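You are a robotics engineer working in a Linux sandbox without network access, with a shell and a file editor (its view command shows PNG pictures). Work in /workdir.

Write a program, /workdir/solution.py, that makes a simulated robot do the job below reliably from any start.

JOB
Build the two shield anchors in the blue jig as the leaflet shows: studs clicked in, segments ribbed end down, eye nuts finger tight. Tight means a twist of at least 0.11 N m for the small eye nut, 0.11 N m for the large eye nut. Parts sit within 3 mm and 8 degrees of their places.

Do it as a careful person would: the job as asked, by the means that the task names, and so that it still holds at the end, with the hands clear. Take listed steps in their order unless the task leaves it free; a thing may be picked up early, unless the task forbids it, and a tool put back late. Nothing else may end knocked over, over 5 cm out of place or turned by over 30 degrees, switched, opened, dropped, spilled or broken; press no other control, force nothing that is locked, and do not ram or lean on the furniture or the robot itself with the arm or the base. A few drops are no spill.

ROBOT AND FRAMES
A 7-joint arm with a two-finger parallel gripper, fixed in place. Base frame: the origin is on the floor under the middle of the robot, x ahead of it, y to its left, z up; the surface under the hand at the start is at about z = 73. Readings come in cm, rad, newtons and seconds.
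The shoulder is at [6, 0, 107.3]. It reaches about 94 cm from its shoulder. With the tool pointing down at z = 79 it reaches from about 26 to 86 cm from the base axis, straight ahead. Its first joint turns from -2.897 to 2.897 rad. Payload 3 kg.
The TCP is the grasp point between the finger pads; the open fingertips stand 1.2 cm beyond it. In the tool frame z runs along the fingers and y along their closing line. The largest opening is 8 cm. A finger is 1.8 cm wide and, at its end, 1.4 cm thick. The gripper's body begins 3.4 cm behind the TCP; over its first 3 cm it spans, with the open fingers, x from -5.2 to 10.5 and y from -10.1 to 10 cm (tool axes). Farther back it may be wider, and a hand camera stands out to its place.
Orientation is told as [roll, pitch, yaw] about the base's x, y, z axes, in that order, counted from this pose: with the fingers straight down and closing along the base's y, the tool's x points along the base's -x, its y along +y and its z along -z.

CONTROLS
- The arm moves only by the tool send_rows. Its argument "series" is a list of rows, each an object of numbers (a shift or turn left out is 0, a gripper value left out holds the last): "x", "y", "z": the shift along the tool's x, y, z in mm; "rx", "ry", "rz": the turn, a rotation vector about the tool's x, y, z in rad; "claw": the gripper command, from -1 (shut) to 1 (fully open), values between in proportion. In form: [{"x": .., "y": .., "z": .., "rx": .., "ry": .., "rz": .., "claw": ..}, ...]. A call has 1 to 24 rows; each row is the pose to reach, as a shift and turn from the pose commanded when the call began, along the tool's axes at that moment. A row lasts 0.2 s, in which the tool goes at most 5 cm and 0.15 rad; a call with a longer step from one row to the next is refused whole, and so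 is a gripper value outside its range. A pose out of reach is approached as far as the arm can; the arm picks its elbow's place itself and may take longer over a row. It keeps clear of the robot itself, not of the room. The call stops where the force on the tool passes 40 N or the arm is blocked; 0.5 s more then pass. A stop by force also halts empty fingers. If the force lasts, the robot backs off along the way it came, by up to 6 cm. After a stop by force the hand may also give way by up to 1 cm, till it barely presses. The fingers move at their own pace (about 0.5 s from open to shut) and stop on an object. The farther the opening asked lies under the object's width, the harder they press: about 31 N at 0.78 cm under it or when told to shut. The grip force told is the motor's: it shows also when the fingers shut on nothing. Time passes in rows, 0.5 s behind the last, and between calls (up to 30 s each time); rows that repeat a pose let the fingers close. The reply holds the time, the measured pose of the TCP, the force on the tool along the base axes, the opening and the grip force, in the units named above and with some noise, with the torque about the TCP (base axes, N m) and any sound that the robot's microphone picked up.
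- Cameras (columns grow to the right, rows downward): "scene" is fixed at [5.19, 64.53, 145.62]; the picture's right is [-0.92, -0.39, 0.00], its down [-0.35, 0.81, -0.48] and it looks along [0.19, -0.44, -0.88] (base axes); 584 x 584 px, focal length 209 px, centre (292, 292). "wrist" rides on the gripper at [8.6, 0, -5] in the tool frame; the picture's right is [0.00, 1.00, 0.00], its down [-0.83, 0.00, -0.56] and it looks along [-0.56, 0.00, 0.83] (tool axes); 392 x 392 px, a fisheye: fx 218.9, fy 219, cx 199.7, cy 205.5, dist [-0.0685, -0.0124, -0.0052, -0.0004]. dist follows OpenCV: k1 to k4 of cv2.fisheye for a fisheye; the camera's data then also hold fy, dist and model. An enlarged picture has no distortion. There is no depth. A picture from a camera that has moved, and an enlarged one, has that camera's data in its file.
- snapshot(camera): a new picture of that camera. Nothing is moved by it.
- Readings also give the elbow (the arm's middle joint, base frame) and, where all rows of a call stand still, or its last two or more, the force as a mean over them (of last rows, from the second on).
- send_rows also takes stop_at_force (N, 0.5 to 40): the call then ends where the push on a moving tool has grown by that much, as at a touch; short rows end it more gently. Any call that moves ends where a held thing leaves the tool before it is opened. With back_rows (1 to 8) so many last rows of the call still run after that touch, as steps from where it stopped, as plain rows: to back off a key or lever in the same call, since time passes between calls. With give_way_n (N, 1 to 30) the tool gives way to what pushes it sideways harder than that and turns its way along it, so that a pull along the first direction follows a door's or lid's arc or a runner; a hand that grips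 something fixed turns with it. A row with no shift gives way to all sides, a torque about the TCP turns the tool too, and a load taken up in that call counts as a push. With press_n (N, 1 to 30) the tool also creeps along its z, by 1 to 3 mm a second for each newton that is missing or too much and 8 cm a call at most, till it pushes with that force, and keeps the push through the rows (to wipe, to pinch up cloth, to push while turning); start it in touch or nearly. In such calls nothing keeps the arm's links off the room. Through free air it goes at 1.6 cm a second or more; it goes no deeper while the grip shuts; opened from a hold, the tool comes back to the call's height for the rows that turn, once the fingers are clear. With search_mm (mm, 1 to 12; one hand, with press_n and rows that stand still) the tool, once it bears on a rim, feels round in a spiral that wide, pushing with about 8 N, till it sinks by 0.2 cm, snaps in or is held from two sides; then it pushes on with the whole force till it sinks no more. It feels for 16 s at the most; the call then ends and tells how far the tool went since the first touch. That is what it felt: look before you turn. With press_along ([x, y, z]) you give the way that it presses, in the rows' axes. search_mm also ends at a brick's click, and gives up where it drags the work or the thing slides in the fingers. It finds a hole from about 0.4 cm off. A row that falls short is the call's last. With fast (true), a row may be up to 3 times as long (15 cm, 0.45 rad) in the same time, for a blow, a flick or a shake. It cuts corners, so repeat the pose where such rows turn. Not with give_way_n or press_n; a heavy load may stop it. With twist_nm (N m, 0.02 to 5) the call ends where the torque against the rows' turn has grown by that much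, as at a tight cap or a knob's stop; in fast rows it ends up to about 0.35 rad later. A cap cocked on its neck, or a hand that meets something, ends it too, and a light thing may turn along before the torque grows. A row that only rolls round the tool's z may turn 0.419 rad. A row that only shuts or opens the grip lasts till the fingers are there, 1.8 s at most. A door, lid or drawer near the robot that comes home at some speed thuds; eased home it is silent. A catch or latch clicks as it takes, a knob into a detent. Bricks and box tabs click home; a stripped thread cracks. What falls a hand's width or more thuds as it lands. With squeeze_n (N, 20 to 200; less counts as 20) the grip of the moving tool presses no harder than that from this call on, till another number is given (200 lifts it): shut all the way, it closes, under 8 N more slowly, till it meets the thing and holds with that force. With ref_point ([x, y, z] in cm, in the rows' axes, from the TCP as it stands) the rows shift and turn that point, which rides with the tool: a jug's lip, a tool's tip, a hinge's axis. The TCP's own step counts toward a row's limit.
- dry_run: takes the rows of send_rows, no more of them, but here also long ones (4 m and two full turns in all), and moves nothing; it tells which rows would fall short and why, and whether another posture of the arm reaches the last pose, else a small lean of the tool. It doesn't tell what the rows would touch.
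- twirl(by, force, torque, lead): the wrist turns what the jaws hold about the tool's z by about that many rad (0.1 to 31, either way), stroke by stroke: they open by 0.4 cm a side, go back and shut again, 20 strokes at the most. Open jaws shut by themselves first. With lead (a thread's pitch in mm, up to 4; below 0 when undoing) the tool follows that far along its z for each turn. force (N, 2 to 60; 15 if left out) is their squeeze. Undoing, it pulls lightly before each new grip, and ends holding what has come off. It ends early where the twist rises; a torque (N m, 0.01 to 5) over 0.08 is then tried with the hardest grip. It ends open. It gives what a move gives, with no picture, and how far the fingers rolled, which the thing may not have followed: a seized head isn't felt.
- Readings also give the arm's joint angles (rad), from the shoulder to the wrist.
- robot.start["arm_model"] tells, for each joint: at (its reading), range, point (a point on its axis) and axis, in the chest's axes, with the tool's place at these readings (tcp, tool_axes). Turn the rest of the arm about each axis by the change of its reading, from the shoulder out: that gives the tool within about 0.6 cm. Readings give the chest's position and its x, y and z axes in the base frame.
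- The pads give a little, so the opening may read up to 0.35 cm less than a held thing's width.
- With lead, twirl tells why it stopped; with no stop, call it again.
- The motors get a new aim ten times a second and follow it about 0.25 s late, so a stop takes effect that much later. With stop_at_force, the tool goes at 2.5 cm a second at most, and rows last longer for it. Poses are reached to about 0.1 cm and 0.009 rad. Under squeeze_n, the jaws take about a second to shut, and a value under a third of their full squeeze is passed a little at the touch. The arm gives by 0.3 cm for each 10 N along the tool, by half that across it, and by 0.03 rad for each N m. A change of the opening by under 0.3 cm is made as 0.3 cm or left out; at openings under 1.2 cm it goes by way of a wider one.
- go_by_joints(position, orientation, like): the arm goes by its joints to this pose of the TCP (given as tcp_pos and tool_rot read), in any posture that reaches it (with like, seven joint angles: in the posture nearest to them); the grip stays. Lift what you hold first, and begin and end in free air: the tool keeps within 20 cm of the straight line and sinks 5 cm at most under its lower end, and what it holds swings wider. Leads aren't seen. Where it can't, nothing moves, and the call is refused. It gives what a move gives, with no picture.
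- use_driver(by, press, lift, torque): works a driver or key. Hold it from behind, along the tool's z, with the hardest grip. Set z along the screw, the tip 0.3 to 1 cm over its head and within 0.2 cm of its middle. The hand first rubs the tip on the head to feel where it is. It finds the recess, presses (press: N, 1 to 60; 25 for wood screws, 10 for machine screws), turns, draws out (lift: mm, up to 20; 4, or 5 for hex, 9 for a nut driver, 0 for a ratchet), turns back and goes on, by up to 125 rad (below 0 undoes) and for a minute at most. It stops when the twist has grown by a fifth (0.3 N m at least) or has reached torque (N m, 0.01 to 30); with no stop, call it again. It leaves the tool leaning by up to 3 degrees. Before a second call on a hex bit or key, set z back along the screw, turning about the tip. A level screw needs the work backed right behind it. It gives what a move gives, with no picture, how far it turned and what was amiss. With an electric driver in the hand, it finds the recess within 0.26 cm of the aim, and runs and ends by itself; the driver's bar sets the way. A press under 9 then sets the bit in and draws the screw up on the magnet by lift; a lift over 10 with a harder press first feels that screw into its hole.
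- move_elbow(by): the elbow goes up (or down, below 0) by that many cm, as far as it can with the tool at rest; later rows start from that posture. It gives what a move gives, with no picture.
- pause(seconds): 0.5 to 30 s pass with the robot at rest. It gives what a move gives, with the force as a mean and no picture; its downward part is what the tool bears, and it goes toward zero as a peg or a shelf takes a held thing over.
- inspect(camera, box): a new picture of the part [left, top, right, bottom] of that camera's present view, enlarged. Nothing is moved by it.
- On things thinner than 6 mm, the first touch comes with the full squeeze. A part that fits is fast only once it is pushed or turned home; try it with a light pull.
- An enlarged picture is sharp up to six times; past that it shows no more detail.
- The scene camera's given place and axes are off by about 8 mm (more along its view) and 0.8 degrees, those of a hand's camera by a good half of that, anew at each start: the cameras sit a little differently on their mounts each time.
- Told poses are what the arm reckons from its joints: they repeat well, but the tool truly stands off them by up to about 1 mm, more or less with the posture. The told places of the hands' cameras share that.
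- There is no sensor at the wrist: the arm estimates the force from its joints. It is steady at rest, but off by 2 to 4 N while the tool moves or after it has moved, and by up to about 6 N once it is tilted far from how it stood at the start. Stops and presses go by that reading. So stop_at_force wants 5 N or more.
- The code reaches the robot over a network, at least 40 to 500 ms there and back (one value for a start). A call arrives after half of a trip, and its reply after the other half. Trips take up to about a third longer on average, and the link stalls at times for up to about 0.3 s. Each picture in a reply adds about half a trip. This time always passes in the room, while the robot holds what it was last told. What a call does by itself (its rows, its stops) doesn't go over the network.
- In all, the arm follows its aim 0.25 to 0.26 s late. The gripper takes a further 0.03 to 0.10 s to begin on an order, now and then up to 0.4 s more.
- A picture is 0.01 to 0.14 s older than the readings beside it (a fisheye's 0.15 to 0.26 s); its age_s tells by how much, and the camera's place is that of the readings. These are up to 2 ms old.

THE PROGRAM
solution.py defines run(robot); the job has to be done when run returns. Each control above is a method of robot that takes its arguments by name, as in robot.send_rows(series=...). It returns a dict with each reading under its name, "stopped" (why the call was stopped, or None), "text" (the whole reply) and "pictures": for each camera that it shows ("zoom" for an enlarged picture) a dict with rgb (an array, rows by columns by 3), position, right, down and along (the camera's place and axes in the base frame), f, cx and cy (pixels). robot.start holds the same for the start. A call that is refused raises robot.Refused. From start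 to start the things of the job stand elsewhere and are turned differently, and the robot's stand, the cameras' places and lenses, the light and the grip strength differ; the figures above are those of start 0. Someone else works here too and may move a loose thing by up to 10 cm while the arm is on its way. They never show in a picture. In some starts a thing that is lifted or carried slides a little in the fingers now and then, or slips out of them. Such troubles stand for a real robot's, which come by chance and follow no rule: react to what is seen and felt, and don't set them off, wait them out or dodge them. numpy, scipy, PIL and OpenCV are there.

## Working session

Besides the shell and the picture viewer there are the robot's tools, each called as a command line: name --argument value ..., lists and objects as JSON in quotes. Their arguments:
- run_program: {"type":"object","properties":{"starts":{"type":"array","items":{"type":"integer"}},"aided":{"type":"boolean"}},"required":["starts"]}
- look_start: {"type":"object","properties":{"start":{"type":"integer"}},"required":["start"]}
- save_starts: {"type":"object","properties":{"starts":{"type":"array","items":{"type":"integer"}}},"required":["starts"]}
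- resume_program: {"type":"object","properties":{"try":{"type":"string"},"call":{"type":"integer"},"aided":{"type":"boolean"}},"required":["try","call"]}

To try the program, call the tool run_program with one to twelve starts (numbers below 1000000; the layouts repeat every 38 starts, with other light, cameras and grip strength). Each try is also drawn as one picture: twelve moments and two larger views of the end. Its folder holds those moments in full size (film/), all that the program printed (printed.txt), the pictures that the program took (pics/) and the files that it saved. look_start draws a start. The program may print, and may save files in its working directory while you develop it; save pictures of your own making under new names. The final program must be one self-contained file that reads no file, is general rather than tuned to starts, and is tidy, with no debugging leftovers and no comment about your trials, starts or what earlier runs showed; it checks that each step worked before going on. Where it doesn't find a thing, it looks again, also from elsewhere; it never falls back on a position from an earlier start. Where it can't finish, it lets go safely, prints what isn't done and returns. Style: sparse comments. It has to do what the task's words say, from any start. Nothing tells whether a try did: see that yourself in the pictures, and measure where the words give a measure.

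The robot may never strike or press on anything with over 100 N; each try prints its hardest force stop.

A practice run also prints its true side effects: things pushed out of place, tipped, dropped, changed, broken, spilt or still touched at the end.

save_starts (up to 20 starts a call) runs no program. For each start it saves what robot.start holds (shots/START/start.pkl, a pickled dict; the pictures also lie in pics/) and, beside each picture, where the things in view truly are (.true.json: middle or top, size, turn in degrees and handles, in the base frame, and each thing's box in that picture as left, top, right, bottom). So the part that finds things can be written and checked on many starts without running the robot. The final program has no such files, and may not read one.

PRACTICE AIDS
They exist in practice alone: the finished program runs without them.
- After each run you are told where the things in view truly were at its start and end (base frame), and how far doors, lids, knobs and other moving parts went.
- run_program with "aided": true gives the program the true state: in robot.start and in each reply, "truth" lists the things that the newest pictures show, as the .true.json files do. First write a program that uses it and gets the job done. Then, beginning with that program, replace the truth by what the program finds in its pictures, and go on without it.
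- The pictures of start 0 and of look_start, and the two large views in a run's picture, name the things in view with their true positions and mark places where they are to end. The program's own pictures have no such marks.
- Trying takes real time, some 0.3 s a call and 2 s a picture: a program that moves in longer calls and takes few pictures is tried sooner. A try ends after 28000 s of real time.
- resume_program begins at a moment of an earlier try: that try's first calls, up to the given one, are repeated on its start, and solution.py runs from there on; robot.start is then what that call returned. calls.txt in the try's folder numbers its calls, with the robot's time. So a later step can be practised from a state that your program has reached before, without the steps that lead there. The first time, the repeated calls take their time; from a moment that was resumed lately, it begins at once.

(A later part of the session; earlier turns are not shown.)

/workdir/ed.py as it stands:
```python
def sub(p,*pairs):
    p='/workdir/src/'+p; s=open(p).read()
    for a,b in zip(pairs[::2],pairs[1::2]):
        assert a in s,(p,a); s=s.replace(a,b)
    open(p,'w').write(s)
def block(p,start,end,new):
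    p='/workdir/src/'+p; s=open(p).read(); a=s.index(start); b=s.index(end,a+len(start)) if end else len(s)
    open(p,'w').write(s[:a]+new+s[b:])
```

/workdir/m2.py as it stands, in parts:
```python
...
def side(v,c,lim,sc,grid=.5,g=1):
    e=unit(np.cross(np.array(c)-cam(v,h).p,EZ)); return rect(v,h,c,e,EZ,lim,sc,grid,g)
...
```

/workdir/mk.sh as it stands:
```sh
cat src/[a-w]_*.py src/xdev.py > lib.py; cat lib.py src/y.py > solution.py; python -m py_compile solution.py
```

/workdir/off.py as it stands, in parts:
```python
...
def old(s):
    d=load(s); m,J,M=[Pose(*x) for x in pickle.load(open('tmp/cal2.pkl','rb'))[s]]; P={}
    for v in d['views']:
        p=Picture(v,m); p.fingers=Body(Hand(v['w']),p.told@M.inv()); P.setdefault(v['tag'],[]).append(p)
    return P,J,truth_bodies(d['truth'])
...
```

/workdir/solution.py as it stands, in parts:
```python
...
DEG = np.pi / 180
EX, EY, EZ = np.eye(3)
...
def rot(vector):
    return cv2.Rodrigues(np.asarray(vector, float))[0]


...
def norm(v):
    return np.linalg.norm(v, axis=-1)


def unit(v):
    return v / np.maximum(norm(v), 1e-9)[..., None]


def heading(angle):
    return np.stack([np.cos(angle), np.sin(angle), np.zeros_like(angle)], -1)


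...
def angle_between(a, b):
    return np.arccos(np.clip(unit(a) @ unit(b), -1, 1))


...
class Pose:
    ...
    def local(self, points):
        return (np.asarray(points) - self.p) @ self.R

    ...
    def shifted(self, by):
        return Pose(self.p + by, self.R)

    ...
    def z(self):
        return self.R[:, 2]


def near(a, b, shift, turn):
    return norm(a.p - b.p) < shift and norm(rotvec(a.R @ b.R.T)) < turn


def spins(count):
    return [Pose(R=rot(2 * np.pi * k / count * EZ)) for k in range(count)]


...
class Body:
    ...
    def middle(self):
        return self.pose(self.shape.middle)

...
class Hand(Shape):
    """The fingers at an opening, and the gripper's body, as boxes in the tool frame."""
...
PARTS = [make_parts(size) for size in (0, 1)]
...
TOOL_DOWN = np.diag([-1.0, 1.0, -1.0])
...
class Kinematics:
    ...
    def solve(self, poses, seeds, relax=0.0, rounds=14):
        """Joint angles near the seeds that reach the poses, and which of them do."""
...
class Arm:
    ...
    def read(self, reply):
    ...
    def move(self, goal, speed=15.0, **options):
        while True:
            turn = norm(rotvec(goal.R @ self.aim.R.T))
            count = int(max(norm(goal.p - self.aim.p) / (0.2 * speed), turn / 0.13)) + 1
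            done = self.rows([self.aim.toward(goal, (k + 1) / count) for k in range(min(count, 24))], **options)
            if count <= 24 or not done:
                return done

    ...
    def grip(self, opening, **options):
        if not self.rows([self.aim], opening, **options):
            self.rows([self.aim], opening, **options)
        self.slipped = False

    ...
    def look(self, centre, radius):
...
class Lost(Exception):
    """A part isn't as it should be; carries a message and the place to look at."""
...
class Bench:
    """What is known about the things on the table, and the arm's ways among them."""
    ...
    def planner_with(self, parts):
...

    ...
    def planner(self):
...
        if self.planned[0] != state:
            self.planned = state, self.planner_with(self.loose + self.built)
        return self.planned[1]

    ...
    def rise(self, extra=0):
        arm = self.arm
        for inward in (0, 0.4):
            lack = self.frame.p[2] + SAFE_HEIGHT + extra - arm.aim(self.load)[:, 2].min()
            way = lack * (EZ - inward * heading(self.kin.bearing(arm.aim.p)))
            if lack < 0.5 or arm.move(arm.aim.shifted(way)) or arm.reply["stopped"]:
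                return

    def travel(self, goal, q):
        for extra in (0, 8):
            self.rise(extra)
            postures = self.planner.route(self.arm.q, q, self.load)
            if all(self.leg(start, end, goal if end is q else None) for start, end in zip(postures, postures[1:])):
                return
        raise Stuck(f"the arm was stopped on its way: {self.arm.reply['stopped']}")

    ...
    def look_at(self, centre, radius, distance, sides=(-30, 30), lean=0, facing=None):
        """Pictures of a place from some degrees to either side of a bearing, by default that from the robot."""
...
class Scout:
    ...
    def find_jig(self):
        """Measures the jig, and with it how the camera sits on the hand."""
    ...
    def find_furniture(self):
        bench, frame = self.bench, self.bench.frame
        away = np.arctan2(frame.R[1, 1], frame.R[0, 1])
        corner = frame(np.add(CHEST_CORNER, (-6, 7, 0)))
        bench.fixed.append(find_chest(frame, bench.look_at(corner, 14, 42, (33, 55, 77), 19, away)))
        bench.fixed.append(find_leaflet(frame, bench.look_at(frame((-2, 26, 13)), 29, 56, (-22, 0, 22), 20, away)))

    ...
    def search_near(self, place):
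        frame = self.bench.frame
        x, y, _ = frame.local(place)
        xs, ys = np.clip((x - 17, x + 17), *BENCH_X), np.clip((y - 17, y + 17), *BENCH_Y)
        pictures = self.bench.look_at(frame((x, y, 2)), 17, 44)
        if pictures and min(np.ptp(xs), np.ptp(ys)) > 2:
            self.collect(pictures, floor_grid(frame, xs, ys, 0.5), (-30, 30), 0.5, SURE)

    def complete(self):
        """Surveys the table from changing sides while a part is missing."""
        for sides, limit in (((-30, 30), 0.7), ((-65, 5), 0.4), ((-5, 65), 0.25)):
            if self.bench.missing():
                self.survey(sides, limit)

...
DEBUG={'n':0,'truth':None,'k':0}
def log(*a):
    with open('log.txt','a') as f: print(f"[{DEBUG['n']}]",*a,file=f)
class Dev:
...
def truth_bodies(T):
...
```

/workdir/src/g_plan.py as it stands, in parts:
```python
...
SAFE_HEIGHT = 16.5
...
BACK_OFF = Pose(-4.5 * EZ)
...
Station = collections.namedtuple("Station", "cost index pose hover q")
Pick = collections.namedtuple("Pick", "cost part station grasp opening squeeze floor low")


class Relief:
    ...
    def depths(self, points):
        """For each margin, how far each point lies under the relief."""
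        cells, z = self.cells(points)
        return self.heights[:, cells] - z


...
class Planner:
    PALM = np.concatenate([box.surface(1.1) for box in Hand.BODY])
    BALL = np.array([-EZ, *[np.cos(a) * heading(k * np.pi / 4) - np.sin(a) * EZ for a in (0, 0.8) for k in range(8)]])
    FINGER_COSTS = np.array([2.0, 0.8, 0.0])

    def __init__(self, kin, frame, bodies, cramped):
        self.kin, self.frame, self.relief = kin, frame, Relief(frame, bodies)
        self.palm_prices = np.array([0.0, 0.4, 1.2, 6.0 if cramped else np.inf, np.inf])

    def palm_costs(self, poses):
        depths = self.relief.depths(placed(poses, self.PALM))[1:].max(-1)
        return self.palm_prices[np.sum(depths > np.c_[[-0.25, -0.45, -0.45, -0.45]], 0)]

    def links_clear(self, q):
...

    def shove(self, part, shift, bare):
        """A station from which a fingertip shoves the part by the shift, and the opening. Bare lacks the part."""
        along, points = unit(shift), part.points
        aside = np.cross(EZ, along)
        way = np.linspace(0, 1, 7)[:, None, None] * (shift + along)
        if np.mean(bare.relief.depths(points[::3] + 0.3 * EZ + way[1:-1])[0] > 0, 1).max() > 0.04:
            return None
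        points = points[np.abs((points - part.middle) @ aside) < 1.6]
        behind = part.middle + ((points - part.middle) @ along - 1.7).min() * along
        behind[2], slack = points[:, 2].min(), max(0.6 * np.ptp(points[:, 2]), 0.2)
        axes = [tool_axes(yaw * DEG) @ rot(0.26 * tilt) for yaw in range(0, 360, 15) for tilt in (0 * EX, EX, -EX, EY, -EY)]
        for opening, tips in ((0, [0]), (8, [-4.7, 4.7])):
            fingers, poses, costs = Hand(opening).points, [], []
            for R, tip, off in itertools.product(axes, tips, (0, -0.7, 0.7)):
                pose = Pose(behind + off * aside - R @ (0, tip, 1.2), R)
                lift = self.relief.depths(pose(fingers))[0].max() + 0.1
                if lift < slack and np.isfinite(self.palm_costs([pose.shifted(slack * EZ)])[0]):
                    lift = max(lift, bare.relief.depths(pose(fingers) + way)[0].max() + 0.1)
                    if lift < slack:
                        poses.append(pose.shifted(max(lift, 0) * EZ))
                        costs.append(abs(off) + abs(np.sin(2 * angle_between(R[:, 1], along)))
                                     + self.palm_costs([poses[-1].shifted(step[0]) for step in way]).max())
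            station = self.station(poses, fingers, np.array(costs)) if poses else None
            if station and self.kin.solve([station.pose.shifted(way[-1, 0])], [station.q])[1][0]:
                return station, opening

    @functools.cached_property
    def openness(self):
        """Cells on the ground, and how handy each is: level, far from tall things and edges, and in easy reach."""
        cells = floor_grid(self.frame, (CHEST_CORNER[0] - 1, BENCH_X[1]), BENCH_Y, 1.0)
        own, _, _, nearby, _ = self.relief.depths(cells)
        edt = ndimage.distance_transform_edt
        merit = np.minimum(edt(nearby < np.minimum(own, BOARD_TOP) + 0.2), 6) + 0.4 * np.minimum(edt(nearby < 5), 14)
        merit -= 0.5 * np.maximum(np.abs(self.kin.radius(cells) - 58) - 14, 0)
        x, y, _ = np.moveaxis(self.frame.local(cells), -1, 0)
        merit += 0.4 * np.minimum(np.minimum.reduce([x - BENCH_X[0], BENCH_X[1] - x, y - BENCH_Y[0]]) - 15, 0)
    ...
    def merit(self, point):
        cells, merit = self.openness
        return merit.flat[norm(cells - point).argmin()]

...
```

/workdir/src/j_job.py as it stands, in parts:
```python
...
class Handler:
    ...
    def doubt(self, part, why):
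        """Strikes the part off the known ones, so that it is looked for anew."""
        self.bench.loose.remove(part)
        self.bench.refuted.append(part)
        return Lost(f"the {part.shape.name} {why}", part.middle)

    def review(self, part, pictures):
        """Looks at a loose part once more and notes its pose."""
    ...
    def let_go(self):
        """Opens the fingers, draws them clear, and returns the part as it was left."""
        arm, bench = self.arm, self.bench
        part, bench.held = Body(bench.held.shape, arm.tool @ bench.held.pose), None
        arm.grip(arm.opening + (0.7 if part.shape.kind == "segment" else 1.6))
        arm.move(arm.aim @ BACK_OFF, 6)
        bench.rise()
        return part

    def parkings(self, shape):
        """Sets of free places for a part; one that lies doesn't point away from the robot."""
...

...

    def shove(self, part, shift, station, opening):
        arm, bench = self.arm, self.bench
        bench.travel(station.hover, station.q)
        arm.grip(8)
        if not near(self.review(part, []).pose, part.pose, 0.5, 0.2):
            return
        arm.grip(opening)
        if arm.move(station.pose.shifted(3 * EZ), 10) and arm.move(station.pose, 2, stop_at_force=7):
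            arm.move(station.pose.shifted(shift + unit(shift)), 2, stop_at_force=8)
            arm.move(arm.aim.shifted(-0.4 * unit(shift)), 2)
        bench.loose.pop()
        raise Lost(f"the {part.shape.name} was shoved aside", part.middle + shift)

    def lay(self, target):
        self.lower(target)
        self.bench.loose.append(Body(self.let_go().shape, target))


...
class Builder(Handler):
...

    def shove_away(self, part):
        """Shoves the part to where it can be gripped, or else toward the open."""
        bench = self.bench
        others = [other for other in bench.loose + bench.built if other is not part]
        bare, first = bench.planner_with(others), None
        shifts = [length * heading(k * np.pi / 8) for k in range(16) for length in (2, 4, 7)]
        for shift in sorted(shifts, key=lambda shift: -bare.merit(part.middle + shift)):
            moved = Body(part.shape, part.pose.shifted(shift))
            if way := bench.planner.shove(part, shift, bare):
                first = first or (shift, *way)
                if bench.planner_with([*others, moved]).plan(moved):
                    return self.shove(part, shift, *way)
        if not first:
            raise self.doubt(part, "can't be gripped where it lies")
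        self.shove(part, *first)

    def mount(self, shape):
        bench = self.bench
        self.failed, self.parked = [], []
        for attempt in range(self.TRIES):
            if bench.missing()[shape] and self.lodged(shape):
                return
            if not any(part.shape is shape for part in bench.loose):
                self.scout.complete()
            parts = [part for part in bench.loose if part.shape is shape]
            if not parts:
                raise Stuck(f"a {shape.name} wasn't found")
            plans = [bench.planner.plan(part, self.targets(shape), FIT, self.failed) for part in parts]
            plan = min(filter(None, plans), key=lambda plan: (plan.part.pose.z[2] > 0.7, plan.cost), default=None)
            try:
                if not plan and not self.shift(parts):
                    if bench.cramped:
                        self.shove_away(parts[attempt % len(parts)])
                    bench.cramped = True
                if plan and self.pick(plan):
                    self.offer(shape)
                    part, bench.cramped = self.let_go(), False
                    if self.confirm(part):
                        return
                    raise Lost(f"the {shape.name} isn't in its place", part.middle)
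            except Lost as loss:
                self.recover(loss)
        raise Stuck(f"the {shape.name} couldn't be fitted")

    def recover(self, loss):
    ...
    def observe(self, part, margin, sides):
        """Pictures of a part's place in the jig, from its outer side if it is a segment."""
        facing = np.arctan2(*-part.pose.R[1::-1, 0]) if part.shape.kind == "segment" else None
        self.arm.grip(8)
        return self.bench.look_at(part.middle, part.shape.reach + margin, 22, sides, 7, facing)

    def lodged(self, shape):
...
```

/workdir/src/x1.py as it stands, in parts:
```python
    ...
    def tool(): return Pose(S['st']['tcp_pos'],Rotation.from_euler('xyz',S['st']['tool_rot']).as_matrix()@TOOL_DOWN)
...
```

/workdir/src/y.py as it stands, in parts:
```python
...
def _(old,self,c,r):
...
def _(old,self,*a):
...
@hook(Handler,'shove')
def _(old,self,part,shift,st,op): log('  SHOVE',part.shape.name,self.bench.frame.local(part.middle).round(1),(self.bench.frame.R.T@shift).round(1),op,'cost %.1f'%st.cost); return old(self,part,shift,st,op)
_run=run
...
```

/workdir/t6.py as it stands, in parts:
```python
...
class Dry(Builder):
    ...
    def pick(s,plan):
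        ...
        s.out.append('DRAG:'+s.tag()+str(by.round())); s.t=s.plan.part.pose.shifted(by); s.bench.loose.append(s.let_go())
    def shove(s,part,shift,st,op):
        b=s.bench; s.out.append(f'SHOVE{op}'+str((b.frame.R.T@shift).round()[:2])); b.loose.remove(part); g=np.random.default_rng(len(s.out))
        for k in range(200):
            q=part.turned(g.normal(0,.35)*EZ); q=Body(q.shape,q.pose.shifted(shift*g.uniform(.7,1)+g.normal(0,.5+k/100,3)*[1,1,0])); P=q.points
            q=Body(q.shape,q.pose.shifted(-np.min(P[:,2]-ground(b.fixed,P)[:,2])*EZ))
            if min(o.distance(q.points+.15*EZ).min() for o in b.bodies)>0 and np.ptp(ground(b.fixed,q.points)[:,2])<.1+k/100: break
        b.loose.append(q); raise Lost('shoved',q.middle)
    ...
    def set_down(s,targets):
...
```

```bash
cd /workdir && cat > tmp/e.py <<'E'
from ed import *
block('g_plan.py','    def shove(self, part, shift, bare):','    @functools.cached_property\n    def openness','''    def shove(self, part, shift, bare, on_top):
        """The best way for a fingertip to shift the part, from behind or by bearing on it. Bare lacks the part."""
        along, points = unit(shift), part.points
        aside = np.cross(EZ, along)
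        way = np.linspace(0, 1, 7)[:, None, None] * (shift + along)
        if np.mean(bare.relief.depths(points[::3] + 0.3 * EZ + way[1:-1])[0] > 0, 1).max() > 0.04:
            return None
        points = points[np.abs((points - part.middle) @ aside) < 1.6]
        foot, slack = np.r_[part.middle[:2], points[:, 2].min()], max(0.6 * np.ptp(points[:, 2]), 0.2)
        behind = ((points - foot) @ along).min() - 1.7
        starts = [(-0.6, 0), (0, 0), (0.6, 0)] if on_top else [(behind, 0), (behind, -0.7), (behind, 0.7)]
        for opening, tips in ((0, [0]), (8, [-4.7, 4.7])):
            fingers, poses, costs = Hand(opening).points, [], []
            for R, tip, (k, (ahead, off)) in itertools.product(self.SHOVE_AXES, tips, enumerate(starts)):
                pose = Pose(foot + ahead * along + off * aside - R @ (0, tip, 1.2), R)
                lift = max(self.relief.depths(pose(fingers))[0].max() + 0.1, 0)
                most = lift - 0.15 if on_top else slack
                if (on_top or lift < most) and np.isfinite(self.palm_costs([pose.shifted(most * EZ)])[0]):
                    least = bare.relief.depths(pose(fingers) + way)[0].max() + 0.1
                    if least < most:
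                        poses.append(pose.shifted(max(lift, least) * EZ))
                        askew = 30 * (1 + R[2, 2]) if on_top else abs(np.sin(2 * angle_between(R[:, 1], along)))
                        costs.append(0.4 * k + askew + self.palm_costs([poses[-1].shifted(*at) for at in way]).max())
            station = self.station(poses, fingers, np.array(costs)) if poses else None
            if station and self.kin.solve([station.pose.shifted(shift + along)], [station.q])[1][0]:
                return Shove(part, station, opening, shift + along, on_top)

''')
sub('g_plan.py','''squeeze floor low")
''','''squeeze floor low")
Shove = collections.namedtuple("Shove", "part station opening way on_top")
''','''    FINGER_COSTS = np.array([2.0, 0.8, 0.0])
''','''    FINGER_COSTS = np.array([2.0, 0.8, 0.0])
    SHOVE_AXES = [turn.R @ TOOL_DOWN @ rot(15 * DEG * tilt) for turn in spins(24) for tilt in (0 * EX, EX, -EX, EY, -EY)]
''')
block('j_job.py','    def shove(self, part, shift, station, opening):','    def lay(','''    def shove(self, plan):
        arm, bench, start = self.arm, self.bench, plan.station.pose
        bench.travel(plan.station.hover, plan.station.q)
        arm.grip(8)
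        part = self.review(plan.part, [])
        if not near(part.pose, plan.part.pose, 0.5, 0.2):
            return
        arm.grip(plan.opening)
        if arm.move(start.shifted(3 * EZ), 10):
            arm.move(start.shifted(-0.8 * plan.on_top * EZ), 1, stop_at_force=7)
        if arm.tool.p[2] < start.p[2] + 0.4:
            arm.move(arm.aim.shifted(-0.15 * plan.on_top * EZ), 1)
            arm.move(arm.aim.shifted(plan.way), 2, stop_at_force=12)
            arm.move(arm.aim.shifted(0.6 * EZ - 0.4 * unit(plan.way) * (not plan.on_top)), 2)
        bench.loose.remove(part)
        raise Lost(f"the {part.shape.name} had to be shoved", part.middle + plan.way)

''')
block('j_job.py','    def shove_away(self, part):','    def mount(','''    def shove_away(self, part):
        """Shoves the part to where it can be gripped, or else toward the open."""
        bench = self.bench
        others = [other for other in bench.loose + bench.built if other is not part]
        bare, first = bench.planner_with(others), None
        ways = itertools.product([far * heading(k * np.pi / 8) for k in range(16) for far in (2, 4, 7)], (False, True))
        for shift, on_top in sorted(ways, key=lambda way: 1.5 * way[1] - bare.merit(part.middle + way[0])):
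            moved = Body(part.shape, part.pose.shifted(shift))
            if plan := bench.planner.shove(part, shift, bare, on_top):
                first = first or plan
                if bench.planner_with([*others, moved]).plan(moved):
                    return self.shove(plan)
        if not first:
            raise self.doubt(part, "can't be gripped where it lies")
        self.shove(first)

''')
sub('j_job.py','''        arm.move(arm.aim @ BACK_OFF, 6)
        bench.rise()
''','''        arm.move(arm.aim @ BACK_OFF, 6)
        bench.rise(max(bench.frame.local(part.points)[:, 2].max() + 3 - SAFE_HEIGHT, 0))
''','''        return self.bench.look_at(part.middle, part.shape.reach + margin, 22, sides, 7, facing)
''','''        self.bench.built.append(part)
        pictures = self.bench.look_at(part.middle, part.shape.reach + margin, 22, sides, 7, facing)
        self.bench.built.pop()
        return pictures
''','''"""Pictures of a part's place in the jig, from its outer side if it is a segment."""''','''"""Pictures of a part's place in the jig, which the hand keeps clear of; of a segment's outer side."""''')
sub('../t6.py',"    def shove(s,part,shift,st,op):\n        b=s.bench; s.out.append(f'SHOVE{op}'","    def shove(s,pl):\n        part,st,op,shift,tp=pl; shift=shift-unit(shift); b=s.bench; s.out.append(f'SHOVE{op}'+'t'*tp")
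s=open('src/y.py').read()
a=s.index("def _(old,self,part,shift,st,op)"); b=s.index('\n',a)
s=s[:a]+"def _(old,self,p): log('  SHOVE',p.part.shape.name,self.bench.frame.local(p.part.middle).round(1),(self.bench.frame.R.T@p.way).round(1),p.opening,'top'*p.on_top,'cost %.1f'%p.station.cost); return old(self,p)"+s[b:]
open('src/y.py','w').write(s)
E
PYTHONPATH=. python tmp/e.py && ./mk.sh && cat >> solution.py <<'E'
def run(robot):
    robot=Dev(robot); DEBUG['T']=truth_bodies(robot.start.get('truth') or [])
    a=Arm(robot); b=Bench(a); B=Builder(b)
    B.scout.find_jig(); B.scout.find_furniture(); B.scout.complete()
    def true(part): return min([t for t in truth_bodies(DEBUG['truth']) if t.shape is part.shape],key=lambda t:norm(t.middle-part.middle)).middle
    def test(part):
        others=[o for o in b.loose+b.built if o is not part]; bare=b.planner_with(others)
        S=[4*heading(k*np.pi/8) for k in range(16)]
        for shift in sorted(S,key=lambda s:3*abs(s@part.pose.z)-bare.merit(part.middle+s)):
            plan=b.planner.shove(part,shift,bare,True)
            if plan: break
        else: return print(part.shape.name,'no plan')
        try: B.shove(plan); print('replan')
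        except Lost as e:
            b.rise(); a.grip(8); a.look(part.middle,6); d=true(part)-part.middle
            print(part.shape.name,'up %.1f'%part.pose.R[2,0],'open',plan.opening,'moved %.1f of %.1f'%(d@unit(plan.way),norm(plan.way)),d.round(1),DEBUG['n']); B.scout.search_near(e.args[1])
    for part in [p for p in b.loose if p.shape.kind=='segment' and p.pose.z[2]<.5]+[p for p in b.loose if p.shape.kind in('band','ferrule','eye nut')]: test(part)
    for kind,k in(('stud',1),('washer',0),('segment',1)):
        part=[p for p in b.loose if p.shape is PARTS[0][kind]][0]; T=B.parkings(part.shape)[k]; plan=b.planner.plan(part,T)
        try:
            if plan and B.pick(plan):
                B.set_down(T); B.scout.search_near(b.loose.pop().middle); test(b.loose[-1])
        except Lost as e: B.recover(e)
E
python -m py_compile solution.py
```

```text
(no output)
```

run_program --starts '[7,22]' --aided true

```text
start 7: the program crashed; ended at 1550 s after 845 calls; force stops 2, the hardest at 112 N; side effects: sh eye large on the floor; picture: runs/040_start7/film.png
truly, at the start (base frame, cm): small shield segment middle [27.5, 65.9, 77.6], turned -41.0 degrees; small shield segment middle [31.3, 62.7, 77.6], turned -41.0 degrees; small shield segment middle [35.1, 59.4, 77.6], turned -41.0 degrees; small spring band middle [25.9, 29.9, 73.5], turned 104.0 degrees; small shield ferrule middle [39.4, 34.2, 73.6], turned 54.0 degrees; small shield washer middle [34.0, 49.7, 74.8], turned -41.0 degrees; large shield segment middle [61.3, 43.1, 77.3], turned -170.0 degrees; large shield segment middle [64.9, 5.3, 78.2], turned 9.0 degrees; large shield segment middle [83.8, 2.2, 73.6], turned -21.0 degrees; large spring band middle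 [77.5, 22.9, 73.5], turned 61.0 degrees; large shield ferrule middle [46.8, 21.4, 73.6], turned -6.0 degrees; large shield washer middle [71.8, 6.0, 74.8], turned -45.0 degrees; small cone stud middle [39.6, 55.4, 79.3], turned -41.0 degrees; small eye nut middle [36.8, 26.6, 74.2], turned 86.0 degrees; large cone stud middle [77.8, 11.3, 80.1], turned -45.0 degrees; large eye nut middle [61.8, -6.8, 74.5], turned 11.0 degrees
truly, at the end (base frame, cm): small shield segment middle [27.5, 65.9, 77.6], turned -41.0 degrees; small shield segment middle [31.3, 62.7, 77.6], turned -41.0 degrees; small shield segment middle [35.5, 55.9, 75.5], turned -59.0 degrees; small spring band middle [25.9, 30.0, 73.5], turned 104.0 degrees; small shield ferrule middle [36.4, 35.7, 73.6], turned 54.0 degrees; small shield washer middle [73.8, -12.5, 73.1], turned -120.0 degrees; large shield segment middle [61.3, 43.1, 77.3], turned -170.0 degrees; large shield segment middle [64.9, 5.3, 78.2], turned 9.0 degrees; large shield segment middle [79.8, 3.8, 73.6], turned -34.0 degrees; large spring band middle [82.5, 18.0, 73.5], turned 56.0 degrees; large shield ferrule middle [49.2, 19.2, 73.6], turned -6.0 degrees; large shield washer middle [71.8, 6.0, 74.8], turned -45.0 degrees; small cone stud middle [25.1, 49.5, 74.9], turned -65.0 degrees; small eye nut middle [37.3, 28.2, 74.2], turned 91.0 degrees; large cone stud middle [77.8, 11.3, 80.1], turned -45.0 degrees; large eye nut middle [22.3, -15.2, 1.5], turned 154.0 degrees
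 {self.held.shape.name} slipped out", self.arm.tool.p)
<run_path>.Lost: ('the small segment slipped out', array([34.48, 53.53, 94.46]))

During handling of the above exception, another exception occurred:

Traceback (most recent call last):
  File "solution.py", line 2312, in run
    except Lost as e: B.recover(e)
                      ~~~~~~~~~^^^
  File "solution.py", line 2195, in <lambda>
    old=getattr(cls,name); setattr(cls,name,lambda *a,**k:f(old,*a,**k))
                                                          ~^^^^^^^^^^^^
  File "solution.py", line 2253, in _
    def _(old,self,loss): log('RECOVER',loss.args[0]); return old(self,loss)
                                                              ~~~^^^^^^^^^^^
  File "solution.py", line 1956, in recover
    self.scout.search_near(place)
    ~~~~~~~~~~~~~~~~~~~~~~^^^^^^^
  File "solution.py", line 1539, in search_near
    self.collect(pictures, floor_grid(frame, xs, ys, 0.5), (-30, 30), 0.5, SURE)
    ~~~~~~~~~~~~^^^^^^^^^^^^^^^^^^^^^^^^^^^^^^^^^^^^^^^^^^^^^^^^^^^^^^^^^^^^^^^^
  File "solution.py", line 2195, in <lambda>
    old=getattr(cls,name); setattr(cls,name,lambda *a,**k:f(old,*a,**k))
                                                          ~^^^^^^^^^^^^
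  File "solution.py", line 2219, in _
    b=self.bench; m=b.missing(); old(self,*a); a=self.arm
                                 ~~~^^^^^^^^^
  File "solution.py", line 1602, in collect
    examine(site, visit(site + 2 * EZ, 0), 0)
                  ~~~~~^^^^^^^^^^^^^^^^^^
  File "solution.py", line 1571, in visit
    visited.append((place, bench.look_at(place, 8, 28, sides)))
                           ~~~~~~~~~~~~~^^^^^^^^^^^^^^^^^^^^^
  File "solution.py", line 1449, in look_at
    if self.go([self.arm.viewpoint(centre, distance, R) for R in axes]):
       ~~~~~~~^^^^^^^^^^^^^^^^^^^^^^^^^^^^^^^^^^^^^^^^^^^^^^^^^^^^^^^^^
  File "solution.py", line 1440, in go
    self.travel(poses[k], q[k])
    ~~~~~~~~~~~^^^^^^^^^^^^^^^^
  File "solution.py", line 1419, in travel
    raise Stuck(f"the arm was stopped on its way: {self.arm.reply['stopped']}")
<run_path>.Stuck: the arm was stopped on its way: the force on the tool passed its limit at 112 N (the readings are from after the stop); the commanded pose is now the measured one

start 22: the program ran to its end; ended at 910 s after 697 calls; force stops 1, the hardest at 44 N; side effects: none; picture: runs/040_start22/film.png
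truly, at the start (base frame, cm): small shield segment middle [28.6, 65.0, 77.6], turned -41.0 degrees; small shield segment middle [32.4, 61.7, 77.6], turned -41.0 degrees; small shield segment middle [36.2, 58.4, 77.6], turned -41.0 degrees; small spring band middle [35.0, 30.8, 73.5], turned 70.0 degrees; small shield ferrule middle [47.8, 46.6, 73.6], turned -91.0 degrees; small shield washer middle [35.1, 48.7, 74.8], turned -41.0 degrees; large shield segment middle [57.8, 18.4, 74.2], turned 177.0 degrees; large shield segment middle [70.2, 18.2, 78.2], turned -46.0 degrees; large shield segment middle [73.7, 14.6, 78.2], turned -46.0 degrees; large spring band middle [40.4, 18.5, 73.5], turned 0.0 degrees; large shield ferrule middle [77.6, 32.6, 73.6], turned -147.0 degrees; large shield washer middle [71.7, 5.0, 74.8], turned -46.0 degrees; small cone stud middle [40.7, 54.4, 79.3], turned -41.0 degrees; small eye nut middle [29.8, 38.5, 74.7], turned -43.0 degrees; large cone stud middle [77.8, 10.2, 80.1], turned -46.0 degrees; large eye nut middle [81.6, 3.2, 74.8], turned 63.0 degrees
truly, at the end (base frame, cm): small shield segment middle [79.2, -7.9, 73.5], turned -180.0 degrees; small spring band middle [36.1, 30.5, 73.5], turned 71.0 degrees; small shield ferrule middle [52.0, 46.7, 73.6], turned -91.0 degrees; large shield segment middle [56.6, 18.6, 74.0], turned 166.0 degrees; large shield segment middle [70.2, 18.2, 78.2], turned -46.0 degrees; large shield segment middle [73.7, 14.6, 78.2], turned -46.0 degrees; large spring band middle [34.2, 18.4, 73.5], turned 1.0 degrees; large shield ferrule middle [74.5, 29.4, 73.6], turned -148.0 degrees; large shield washer middle [71.7, 5.0, 74.8], turned -46.0 degrees; small cone stud middle [63.1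, 7.5, 74.9], turned -32.0 degrees; small eye nut middle [29.7, 38.5, 74.7], turned -41.0 degrees; large cone stud middle [77.8, 10.2, 80.1], turned -46.0 degrees; large eye nut middle [81.7, 2.4, 74.5], turned 63.0 degrees; large shield parts board middle [66.8, 10.1, 74.3], turned -46.0 degrees
large segment up -1.0 open 0 moved 1.2 of 5.0 [-1.2  0.3 -0.2] 210
large eye nut up -0.1 open 0 moved 0.8 of 5.0 [ 0.  -0.9 -0.3] 267
large band up -0.0 open 0 moved -4.5 of 5.0 [-6.3 -0.1  0.1] 287
small band up 0.0 open 0 moved 1.1 of 5.0 [ 1.  -0.4  0.1] 307
small eye nut up -0.0 open 0 moved -0.0 of 5.0 [-0.2 -0.1  0.1] 327
small ferrule up -0.0 open 0 moved 4.1 of 5.0 [4.1 0.  0.1] 347
large ferrule up -0.0 open 0 moved 4.5 of 5.0 [-3.1 -3.2  0.1] 367
small stud up 0.0 open 0 moved 2.9 of 5.0 [ 2.7 -1.2  0. ] 467
small washer up 0.0 open 0 moved 4.3 of 5.0 [-3.   3.1  0. ] 570
small segment up -1.0 open 0 moved 4.8 of 5.0 [ 4.8 -0.1  0. ] 665
```

```bash
cd /workdir && ls && ls -d runs/* 2>/dev/null | tail -5; wc -l src/*.py; cat mk.sh; cat tx.py
```

```text
__pycache__
build.sh
ds.py
e1.py
ed.py
last.sh
lib.py
m1.py
m2.py
m3.py
m4.py
m5.py
mc.sh
meas.py
mk.sh
mont.py
odd.sh
off.py
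pics
runs
s2.py
shots
show.py
solution.py
src
start0
sumlog.py
survey.py
sv.py
t1.py
t10.py
t11.py
t12.py
t13.py
t14.py
t15.py
t16.py
t17.py
t18.py
t19.py
t2.py
t3.py
t4.py
t5.py
t6.py
t7.py
t8.py
t9.py
tmp
tx.py
runs/039_start37
runs/039_start40
runs/039_start92
runs/040_start22
runs/040_start7
   282 src/a_geom.py
   133 src/b_models.py
    80 src/c_kin.py
   277 src/d_vision.py
    93 src/e_arm.py
   229 src/f_find.py
   260 src/g_plan.py
   101 src/h_bench.py
   151 src/i_scout.py
   539 src/j_job.py
    76 src/x1.py
    81 src/x2.py
    46 src/xdev.py
    49 src/xlib.py
    98 src/y.py
    10 src/zres.py
  2505 total
cat src/[a-w]_*.py src/xdev.py > lib.py; cat lib.py src/y.py > solution.py; python -m py_compile solution.py
import sys,re
r,a,b=sys.argv[1],int(sys.argv[2]),int(sys.argv[3])
for blk in open(f'runs/{r}/texts.txt').read().split('# ')[1:]:
    L=blk.split('\n'); n=int(L[0].split()[0])
    if a<=n<=b:
        g=lambda k:[l.split(': ',1)[1] for l in L if l.startswith(k)][0].replace(', ',' ')
        h=L[0].replace("'",'').replace(', ',' ').replace('send_rows ','').replace(': ',':')
        if 'go_by' in h: h=f'{n} joints'
        h=re.sub(r'press_along:\[.*?\]','',h); h=re.sub(r' r?[xyz]:-?0\.0\b(?!\d)','',h)
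        ex=[l[:90] for l in L[1:] if l and not l.startswith(('t:','tcp','tool_','wrist','moment','grip','joint','elbow','chest'))]
        print(h,'t',g('t:'),g('tcp_pos'),'F',g('wrist_force'),'w',g('gripper_w'),*ex)
```

```bash
cd /workdir && cat src/h_bench.py src/i_scout.py
```

```text
# ---------------------------------------------------------------- the bench

class Lost(Exception):
    """A part isn't as it should be; carries a message and the place to look at."""


class Stuck(Exception):
    """The job can't go on."""


class Bench:
    """What is known about the things on the table, and the arm's ways among them."""

    def __init__(self, arm):
        self.arm, self.kin = arm, arm.kin
        self.frame = Pose((55, 0, TABLE_Z), rot(-90 * DEG * EZ))
        self.fixed, self.loose, self.built, self.refuted = [], [], [], []
        self.held, self.cramped = None, False
        self.planned = None, None

    @property
    def bodies(self):
        return self.fixed + self.loose + self.built

    def planner_with(self, parts):
        return Planner(self.kin, self.frame, self.fixed + parts, self.cramped)

    @property
    def planner(self):
        state = [self.frame, self.cramped, *self.bodies]
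        if self.planned[0] != state:
            self.planned = state, self.planner_with(self.loose + self.built)
        return self.planned[1]

    @property
    def load(self):
        points = Hand(self.arm.opening).points
        return np.r_[points, self.held.points[::3]] if self.held else points

    def around(self, point, but=None):
        return [body for body in self.bodies if body is not but and body.shape.kind not in ("leaflet", "chest")
                and norm(body.middle - point) < body.shape.reach + 9]

    def missing(self):
        """How many parts of each shape are unaccounted for."""
        needed = {shape: 3 if kind == "segment" else 1 for parts in PARTS for kind, shape in parts.items()}
        return collections.Counter(needed) - collections.Counter(body.shape for body in self.loose + self.built)

    def rise(self, extra=0):
        arm = self.arm
        for inward in (0, 0.4):
            lack = self.frame.p[2] + SAFE_HEIGHT + extra - arm.aim(self.load)[:, 2].min()
            way = lack * (EZ - inward * heading(self.kin.bearing(arm.aim.p)))
            if lack < 0.5 or arm.move(arm.aim.shifted(way)) or arm.reply["stopped"]:
                return

    def travel(self, goal, q):
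        for extra in (0, 8):
            self.rise(extra)
            postures = self.planner.route(self.arm.q, q, self.load)
            if all(self.leg(start, end, goal if end is q else None) for start, end in zip(postures, postures[1:])):
                return
        raise Stuck(f"the arm was stopped on its way: {self.arm.reply['stopped']}")

    def leg(self, start, end, goal=None):
        self.check_hold()
        change = np.abs(end - start).max()
        if change < 2:
            try:
                arrived = self.arm.swing(goal or self.kin.pose(end), end)
                self.check_hold()
                return arrived
            except self.arm.robot.Refused as refusal:
                if change < 0.3:
                    raise Stuck(f"the arm found no way: {refusal}") from refusal
        return self.leg(start, (start + end) / 2) and self.leg((start + end) / 2, end, goal)

    def go(self, poses):
        """Goes to the first of the poses that is in easy reach."""
        q, strain = self.kin.postures(poses)
        costs = strain + 0.25 * np.arange(len(poses)) + self.planner.palm_costs(poses)
        k = np.where(self.planner.links_clear(q), costs, np.inf).argmin()
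        if np.isfinite(costs[k]):
            self.travel(poses[k], q[k])
        return np.isfinite(costs[k])

    def look_at(self, centre, radius, distance, sides=(-30, 30), lean=0, facing=None):
        """Pictures of a place from some degrees to either side of a bearing, by default that from the robot."""
        facing, pictures = self.kin.bearing(centre) if facing is None else facing, []
        for side in sorted(sides, key=lambda side: heading(facing + side * DEG) @ self.arm.tool.R[:, 0]):
            axes = [tool_axes(facing + (side + turn) * DEG, (lean + more) * DEG)
                    for turn in (0, -25, 25, -50, 50) for more in (0, -12, 12, 22)]
            if self.go([self.arm.viewpoint(centre, distance, R) for R in axes]):
                pictures.append(self.arm.look(centre, radius))
        return pictures

    def check_hold(self):
        if self.held and self.arm.empty:
            raise Lost(f"the {self.held.shape.name} slipped out", self.arm.tool.p)


# ---------------------------------------------------------------- looking around

class Scout:
    """Finds the jig, the furniture and the loose parts with the wrist camera."""
    JIG_VIEWS = ((0, -25, 24, 0), (0, 15, 27, 10), (-70, -10, 24, 0), (70, -10, 24, 0), (150, -25, 26, 0),
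                 (0, 0, 20, 0))
    TILES = [(x, y, 2) for x in (-33, -9, 15, 39) for y in (-12, 15)]

    def __init__(self, bench):
        self.bench, self.arm, self.kin = bench, bench.arm, bench.kin
        self.boards, self.warmth = [], 0.0

    def put_eye(self, eye):
        bearing = self.kin.bearing(eye)
        eye = eye + heading(bearing) * (np.clip(self.kin.radius(eye), 35, 62) - self.kin.radius(eye))
        axes = [tool_axes(bearing, lean * DEG) for lean in (-10, 0, 10)]
        return self.bench.go([self.arm.viewpoint(eye - back * heading(bearing), 0, R) for back in (0, 10) for R in axes])

    def spot_jig(self):
        arm = self.arm
        pictures = [Picture(data) for data in arm.robot.start["pictures"].values()]
        for bearing in (0, 45, 90, -45, -90, 0):
            jig = spot_jig(pictures, self.kin)
            if jig:
                axes = [tool_axes(self.kin.bearing(jig.middle), lean * DEG) for lean in (-15, -5, 5)]
                self.bench.go([arm.viewpoint(jig.middle, 40, R) for R in axes])
                jig = spot_jig([arm.look(jig.middle, 17)], self.kin)
                if jig:
                    yield jig
            self.put_eye(self.kin.shoulder + 40 * heading(bearing * DEG) + 12 * EZ)
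            pictures = [Picture(arm.robot.snapshot(camera="wrist")["pictures"]["wrist"])]

    def find_jig(self):
        """Measures the jig, and with it how the camera sits on the hand."""
        arm, bench = self.arm, self.bench
        for jig in self.spot_jig():
            bench.frame, bench.fixed = jig.pose, [jig]
            of_fingers, of_jig = [], []
            for opening in (3, 8):
                arm.grip(opening)
                of_fingers += [(arm.look(arm.tool(side * (opening / 2 + 0.5) * EY), 1.8), arm.opening)
                               for side in (-1, 1)]
            ends = jig.pose([(-7.5, 0, 2.5), (7.5, 0, 2.5)])
            for yaw, lean, distance, above in self.JIG_VIEWS:
                axes = [tool_axes(self.kin.bearing(jig.middle) + yaw * DEG, (lean + more) * DEG) for more in (0, 10, 20)]
                if bench.go([arm.viewpoint(jig.pose(5 * EZ), distance, R, above * DEG) for R in axes]):
                    of_jig += [arm.look(end, 5.5) for end in ends]
            for x in (26, -22):
                if self.put_eye(jig.pose((x, -8, 36))):
                    of_jig += [arm.look(end, 5.5) for end in ends]
            for picture, _ in of_fingers:
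                picture.fingers.pose = picture.told @ arm.told_mount.inv()
            mount, jig = calibrate(jig, of_jig, of_fingers)
            if jig.score > 0.3:
                arm.mount, bench.frame, bench.fixed = mount, jig.pose, [jig]
                return
        raise Stuck("the jig wasn't found")

    def find_furniture(self):
        bench, frame = self.bench, self.bench.frame
        away = np.arctan2(frame.R[1, 1], frame.R[0, 1])
        corner = frame(np.add(CHEST_CORNER, (-6, 7, 0)))
        bench.fixed.append(find_chest(frame, bench.look_at(corner, 14, 42, (33, 55, 77), 19, away)))
        bench.fixed.append(find_leaflet(frame, bench.look_at(frame((-2, 26, 13)), 29, 56, (-22, 0, 22), 20, away)))

    def survey(self, sides, limit):
        """Takes stock of the whole table anew."""
        bench, frame = self.bench, self.bench.frame
        tiles = [picture for tile in self.TILES for picture in bench.look_at(frame(tile), 16, 44, sides)]
        if not self.boards:
            self.warmth = np.median([np.median(tile.tones[..., 1:].sum(-1)) for tile in tiles])
            bench.fixed[1:1] = self.boards = find_boards(frame, tiles)
        bench.loose = []
        self.collect(tiles, floor_grid(frame, BENCH_X, BENCH_Y, 0.5), sides, limit, SEEN)

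    def search_near(self, place):
        frame = self.bench.frame
        x, y, _ = frame.local(place)
        xs, ys = np.clip((x - 17, x + 17), *BENCH_X), np.clip((y - 17, y + 17), *BENCH_Y)
        pictures = self.bench.look_at(frame((x, y, 2)), 17, 44)
        if pictures and min(np.ptp(xs), np.ptp(ys)) > 2:
            self.collect(pictures, floor_grid(frame, xs, ys, 0.5), (-30, 30), 0.5, SURE)

    def complete(self):
        """Surveys the table from changing sides while a part is missing."""
        for sides, limit in (((-30, 30), 0.7), ((-65, 5), 0.4), ((-5, 65), 0.25)):
            if self.bench.missing():
                self.survey(sides, limit)

    def identify(self, site, close_ups, oddness):
        """The missing parts that seem to lie around a place."""
        bench, frame, others = self.bench, self.bench.frame, self.bench.around(site)
        for picture in close_ups:
            picture.blank(others)
        spots = frame.local(site) + grid((5.1, 5.1, 0), 0.3)
        on_table = np.all(spots[:, :2] == np.clip(spots[:, :2], *np.transpose([BENCH_X, BENCH_Y])), 1)
        spots = ground(bench.fixed, frame(spots[on_table]))
        if oddness == 2:
            spots = np.concatenate([spots - drop * EZ for drop in (0, 0.9, 1.8)])
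            spots = spots[spots[:, 2] > frame.p[2] - 0.1]
        guesses = [guess for shape in bench.missing() for guess in sightings(shape, oddness, close_ups, spots, 2)]
        for guess in sorted(guesses, key=lambda guess: -guess.score)[:8]:
            if guess.score > 0.3 and not any(overlap(guess, part) for part in bench.loose if part.score > 0.75):
                body = settle(guess, close_ups, others)
                if not any(overlap(body, other) for other in bench.fixed):
                    yield body

    def collect(self, pictures, cells, sides, limit, least):
        """Looks closely wherever the pictures show something, and takes note of the missing parts among it."""
        bench, known, visited, found = self.bench, list(self.bench.loose), [], []

        def visit(place, within):
            if all(norm(place - site) > within for site, _ in visited):
                visited.append((place, bench.look_at(place, 8, 28, sides)))
            return min(visited, key=lambda view: norm(place - view[0]))[1]

        def note(body, close_ups, bonus):
            support = slide(body, close_ups, grid((0.1, 0.1, 0), 0.1), 0.1, bench.fixed[:3]).score
            doubts = sum(old.shape is body.shape and norm(old.middle - body.middle) < 1 for old in bench.refuted)
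            score = (body.score + support) / 2 - 0.08 * max(doubts - 1, 0)
            if score > SEEN and looks_right(body, close_ups, bench.fixed[:3], self.warmth):
                found.append(Body(body.shape, body.pose, score + bonus))
                choose(SURE)

        def choose(score):
            bench.loose = list(known)
            for body in sorted(found, key=lambda body: -body.score - 0.03 * body.shape.reach):
                if body.score > score and bench.missing()[body.shape]:
                    if not any(overlap(body, other) for other in bench.loose + bench.built):
                        bench.loose.append(levelled(body, bench.fixed))

        def examine(site, close_ups, oddness):
            for body in self.identify(site, close_ups, oddness) if close_ups and bench.missing() else []:
                note(body, close_ups, 0.04 - 0.03 * oddness)

        for home in [Body(shape, pose) for shape in bench.missing() for pose in home_places(self.boards, shape)]:
            if norm(cells - home.pose.p).min() < 3 and (close_ups := visit(home.middle, 5.2)):
                shifts = grid((0.3, 0.3, 0), 0.1)
                note(search([home], close_ups, shifts, rest_spread(home), bench.fixed[:3]), close_ups, 0.12)
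        for picture in pictures:
            picture.blank([*bench.bodies, picture.fingers])
        at_homes = list(visited)
        for site in itertools.islice(busy_places(pictures, cells, limit), 24):
            if bench.missing():
                examine(site, visit(site + 2 * EZ, 0), 0)
        for oddness, views in enumerate((at_homes, visited[len(at_homes):] + at_homes, visited)):
            for site, close_ups in views:
                examine(site, close_ups, oddness)
        choose(least)
```

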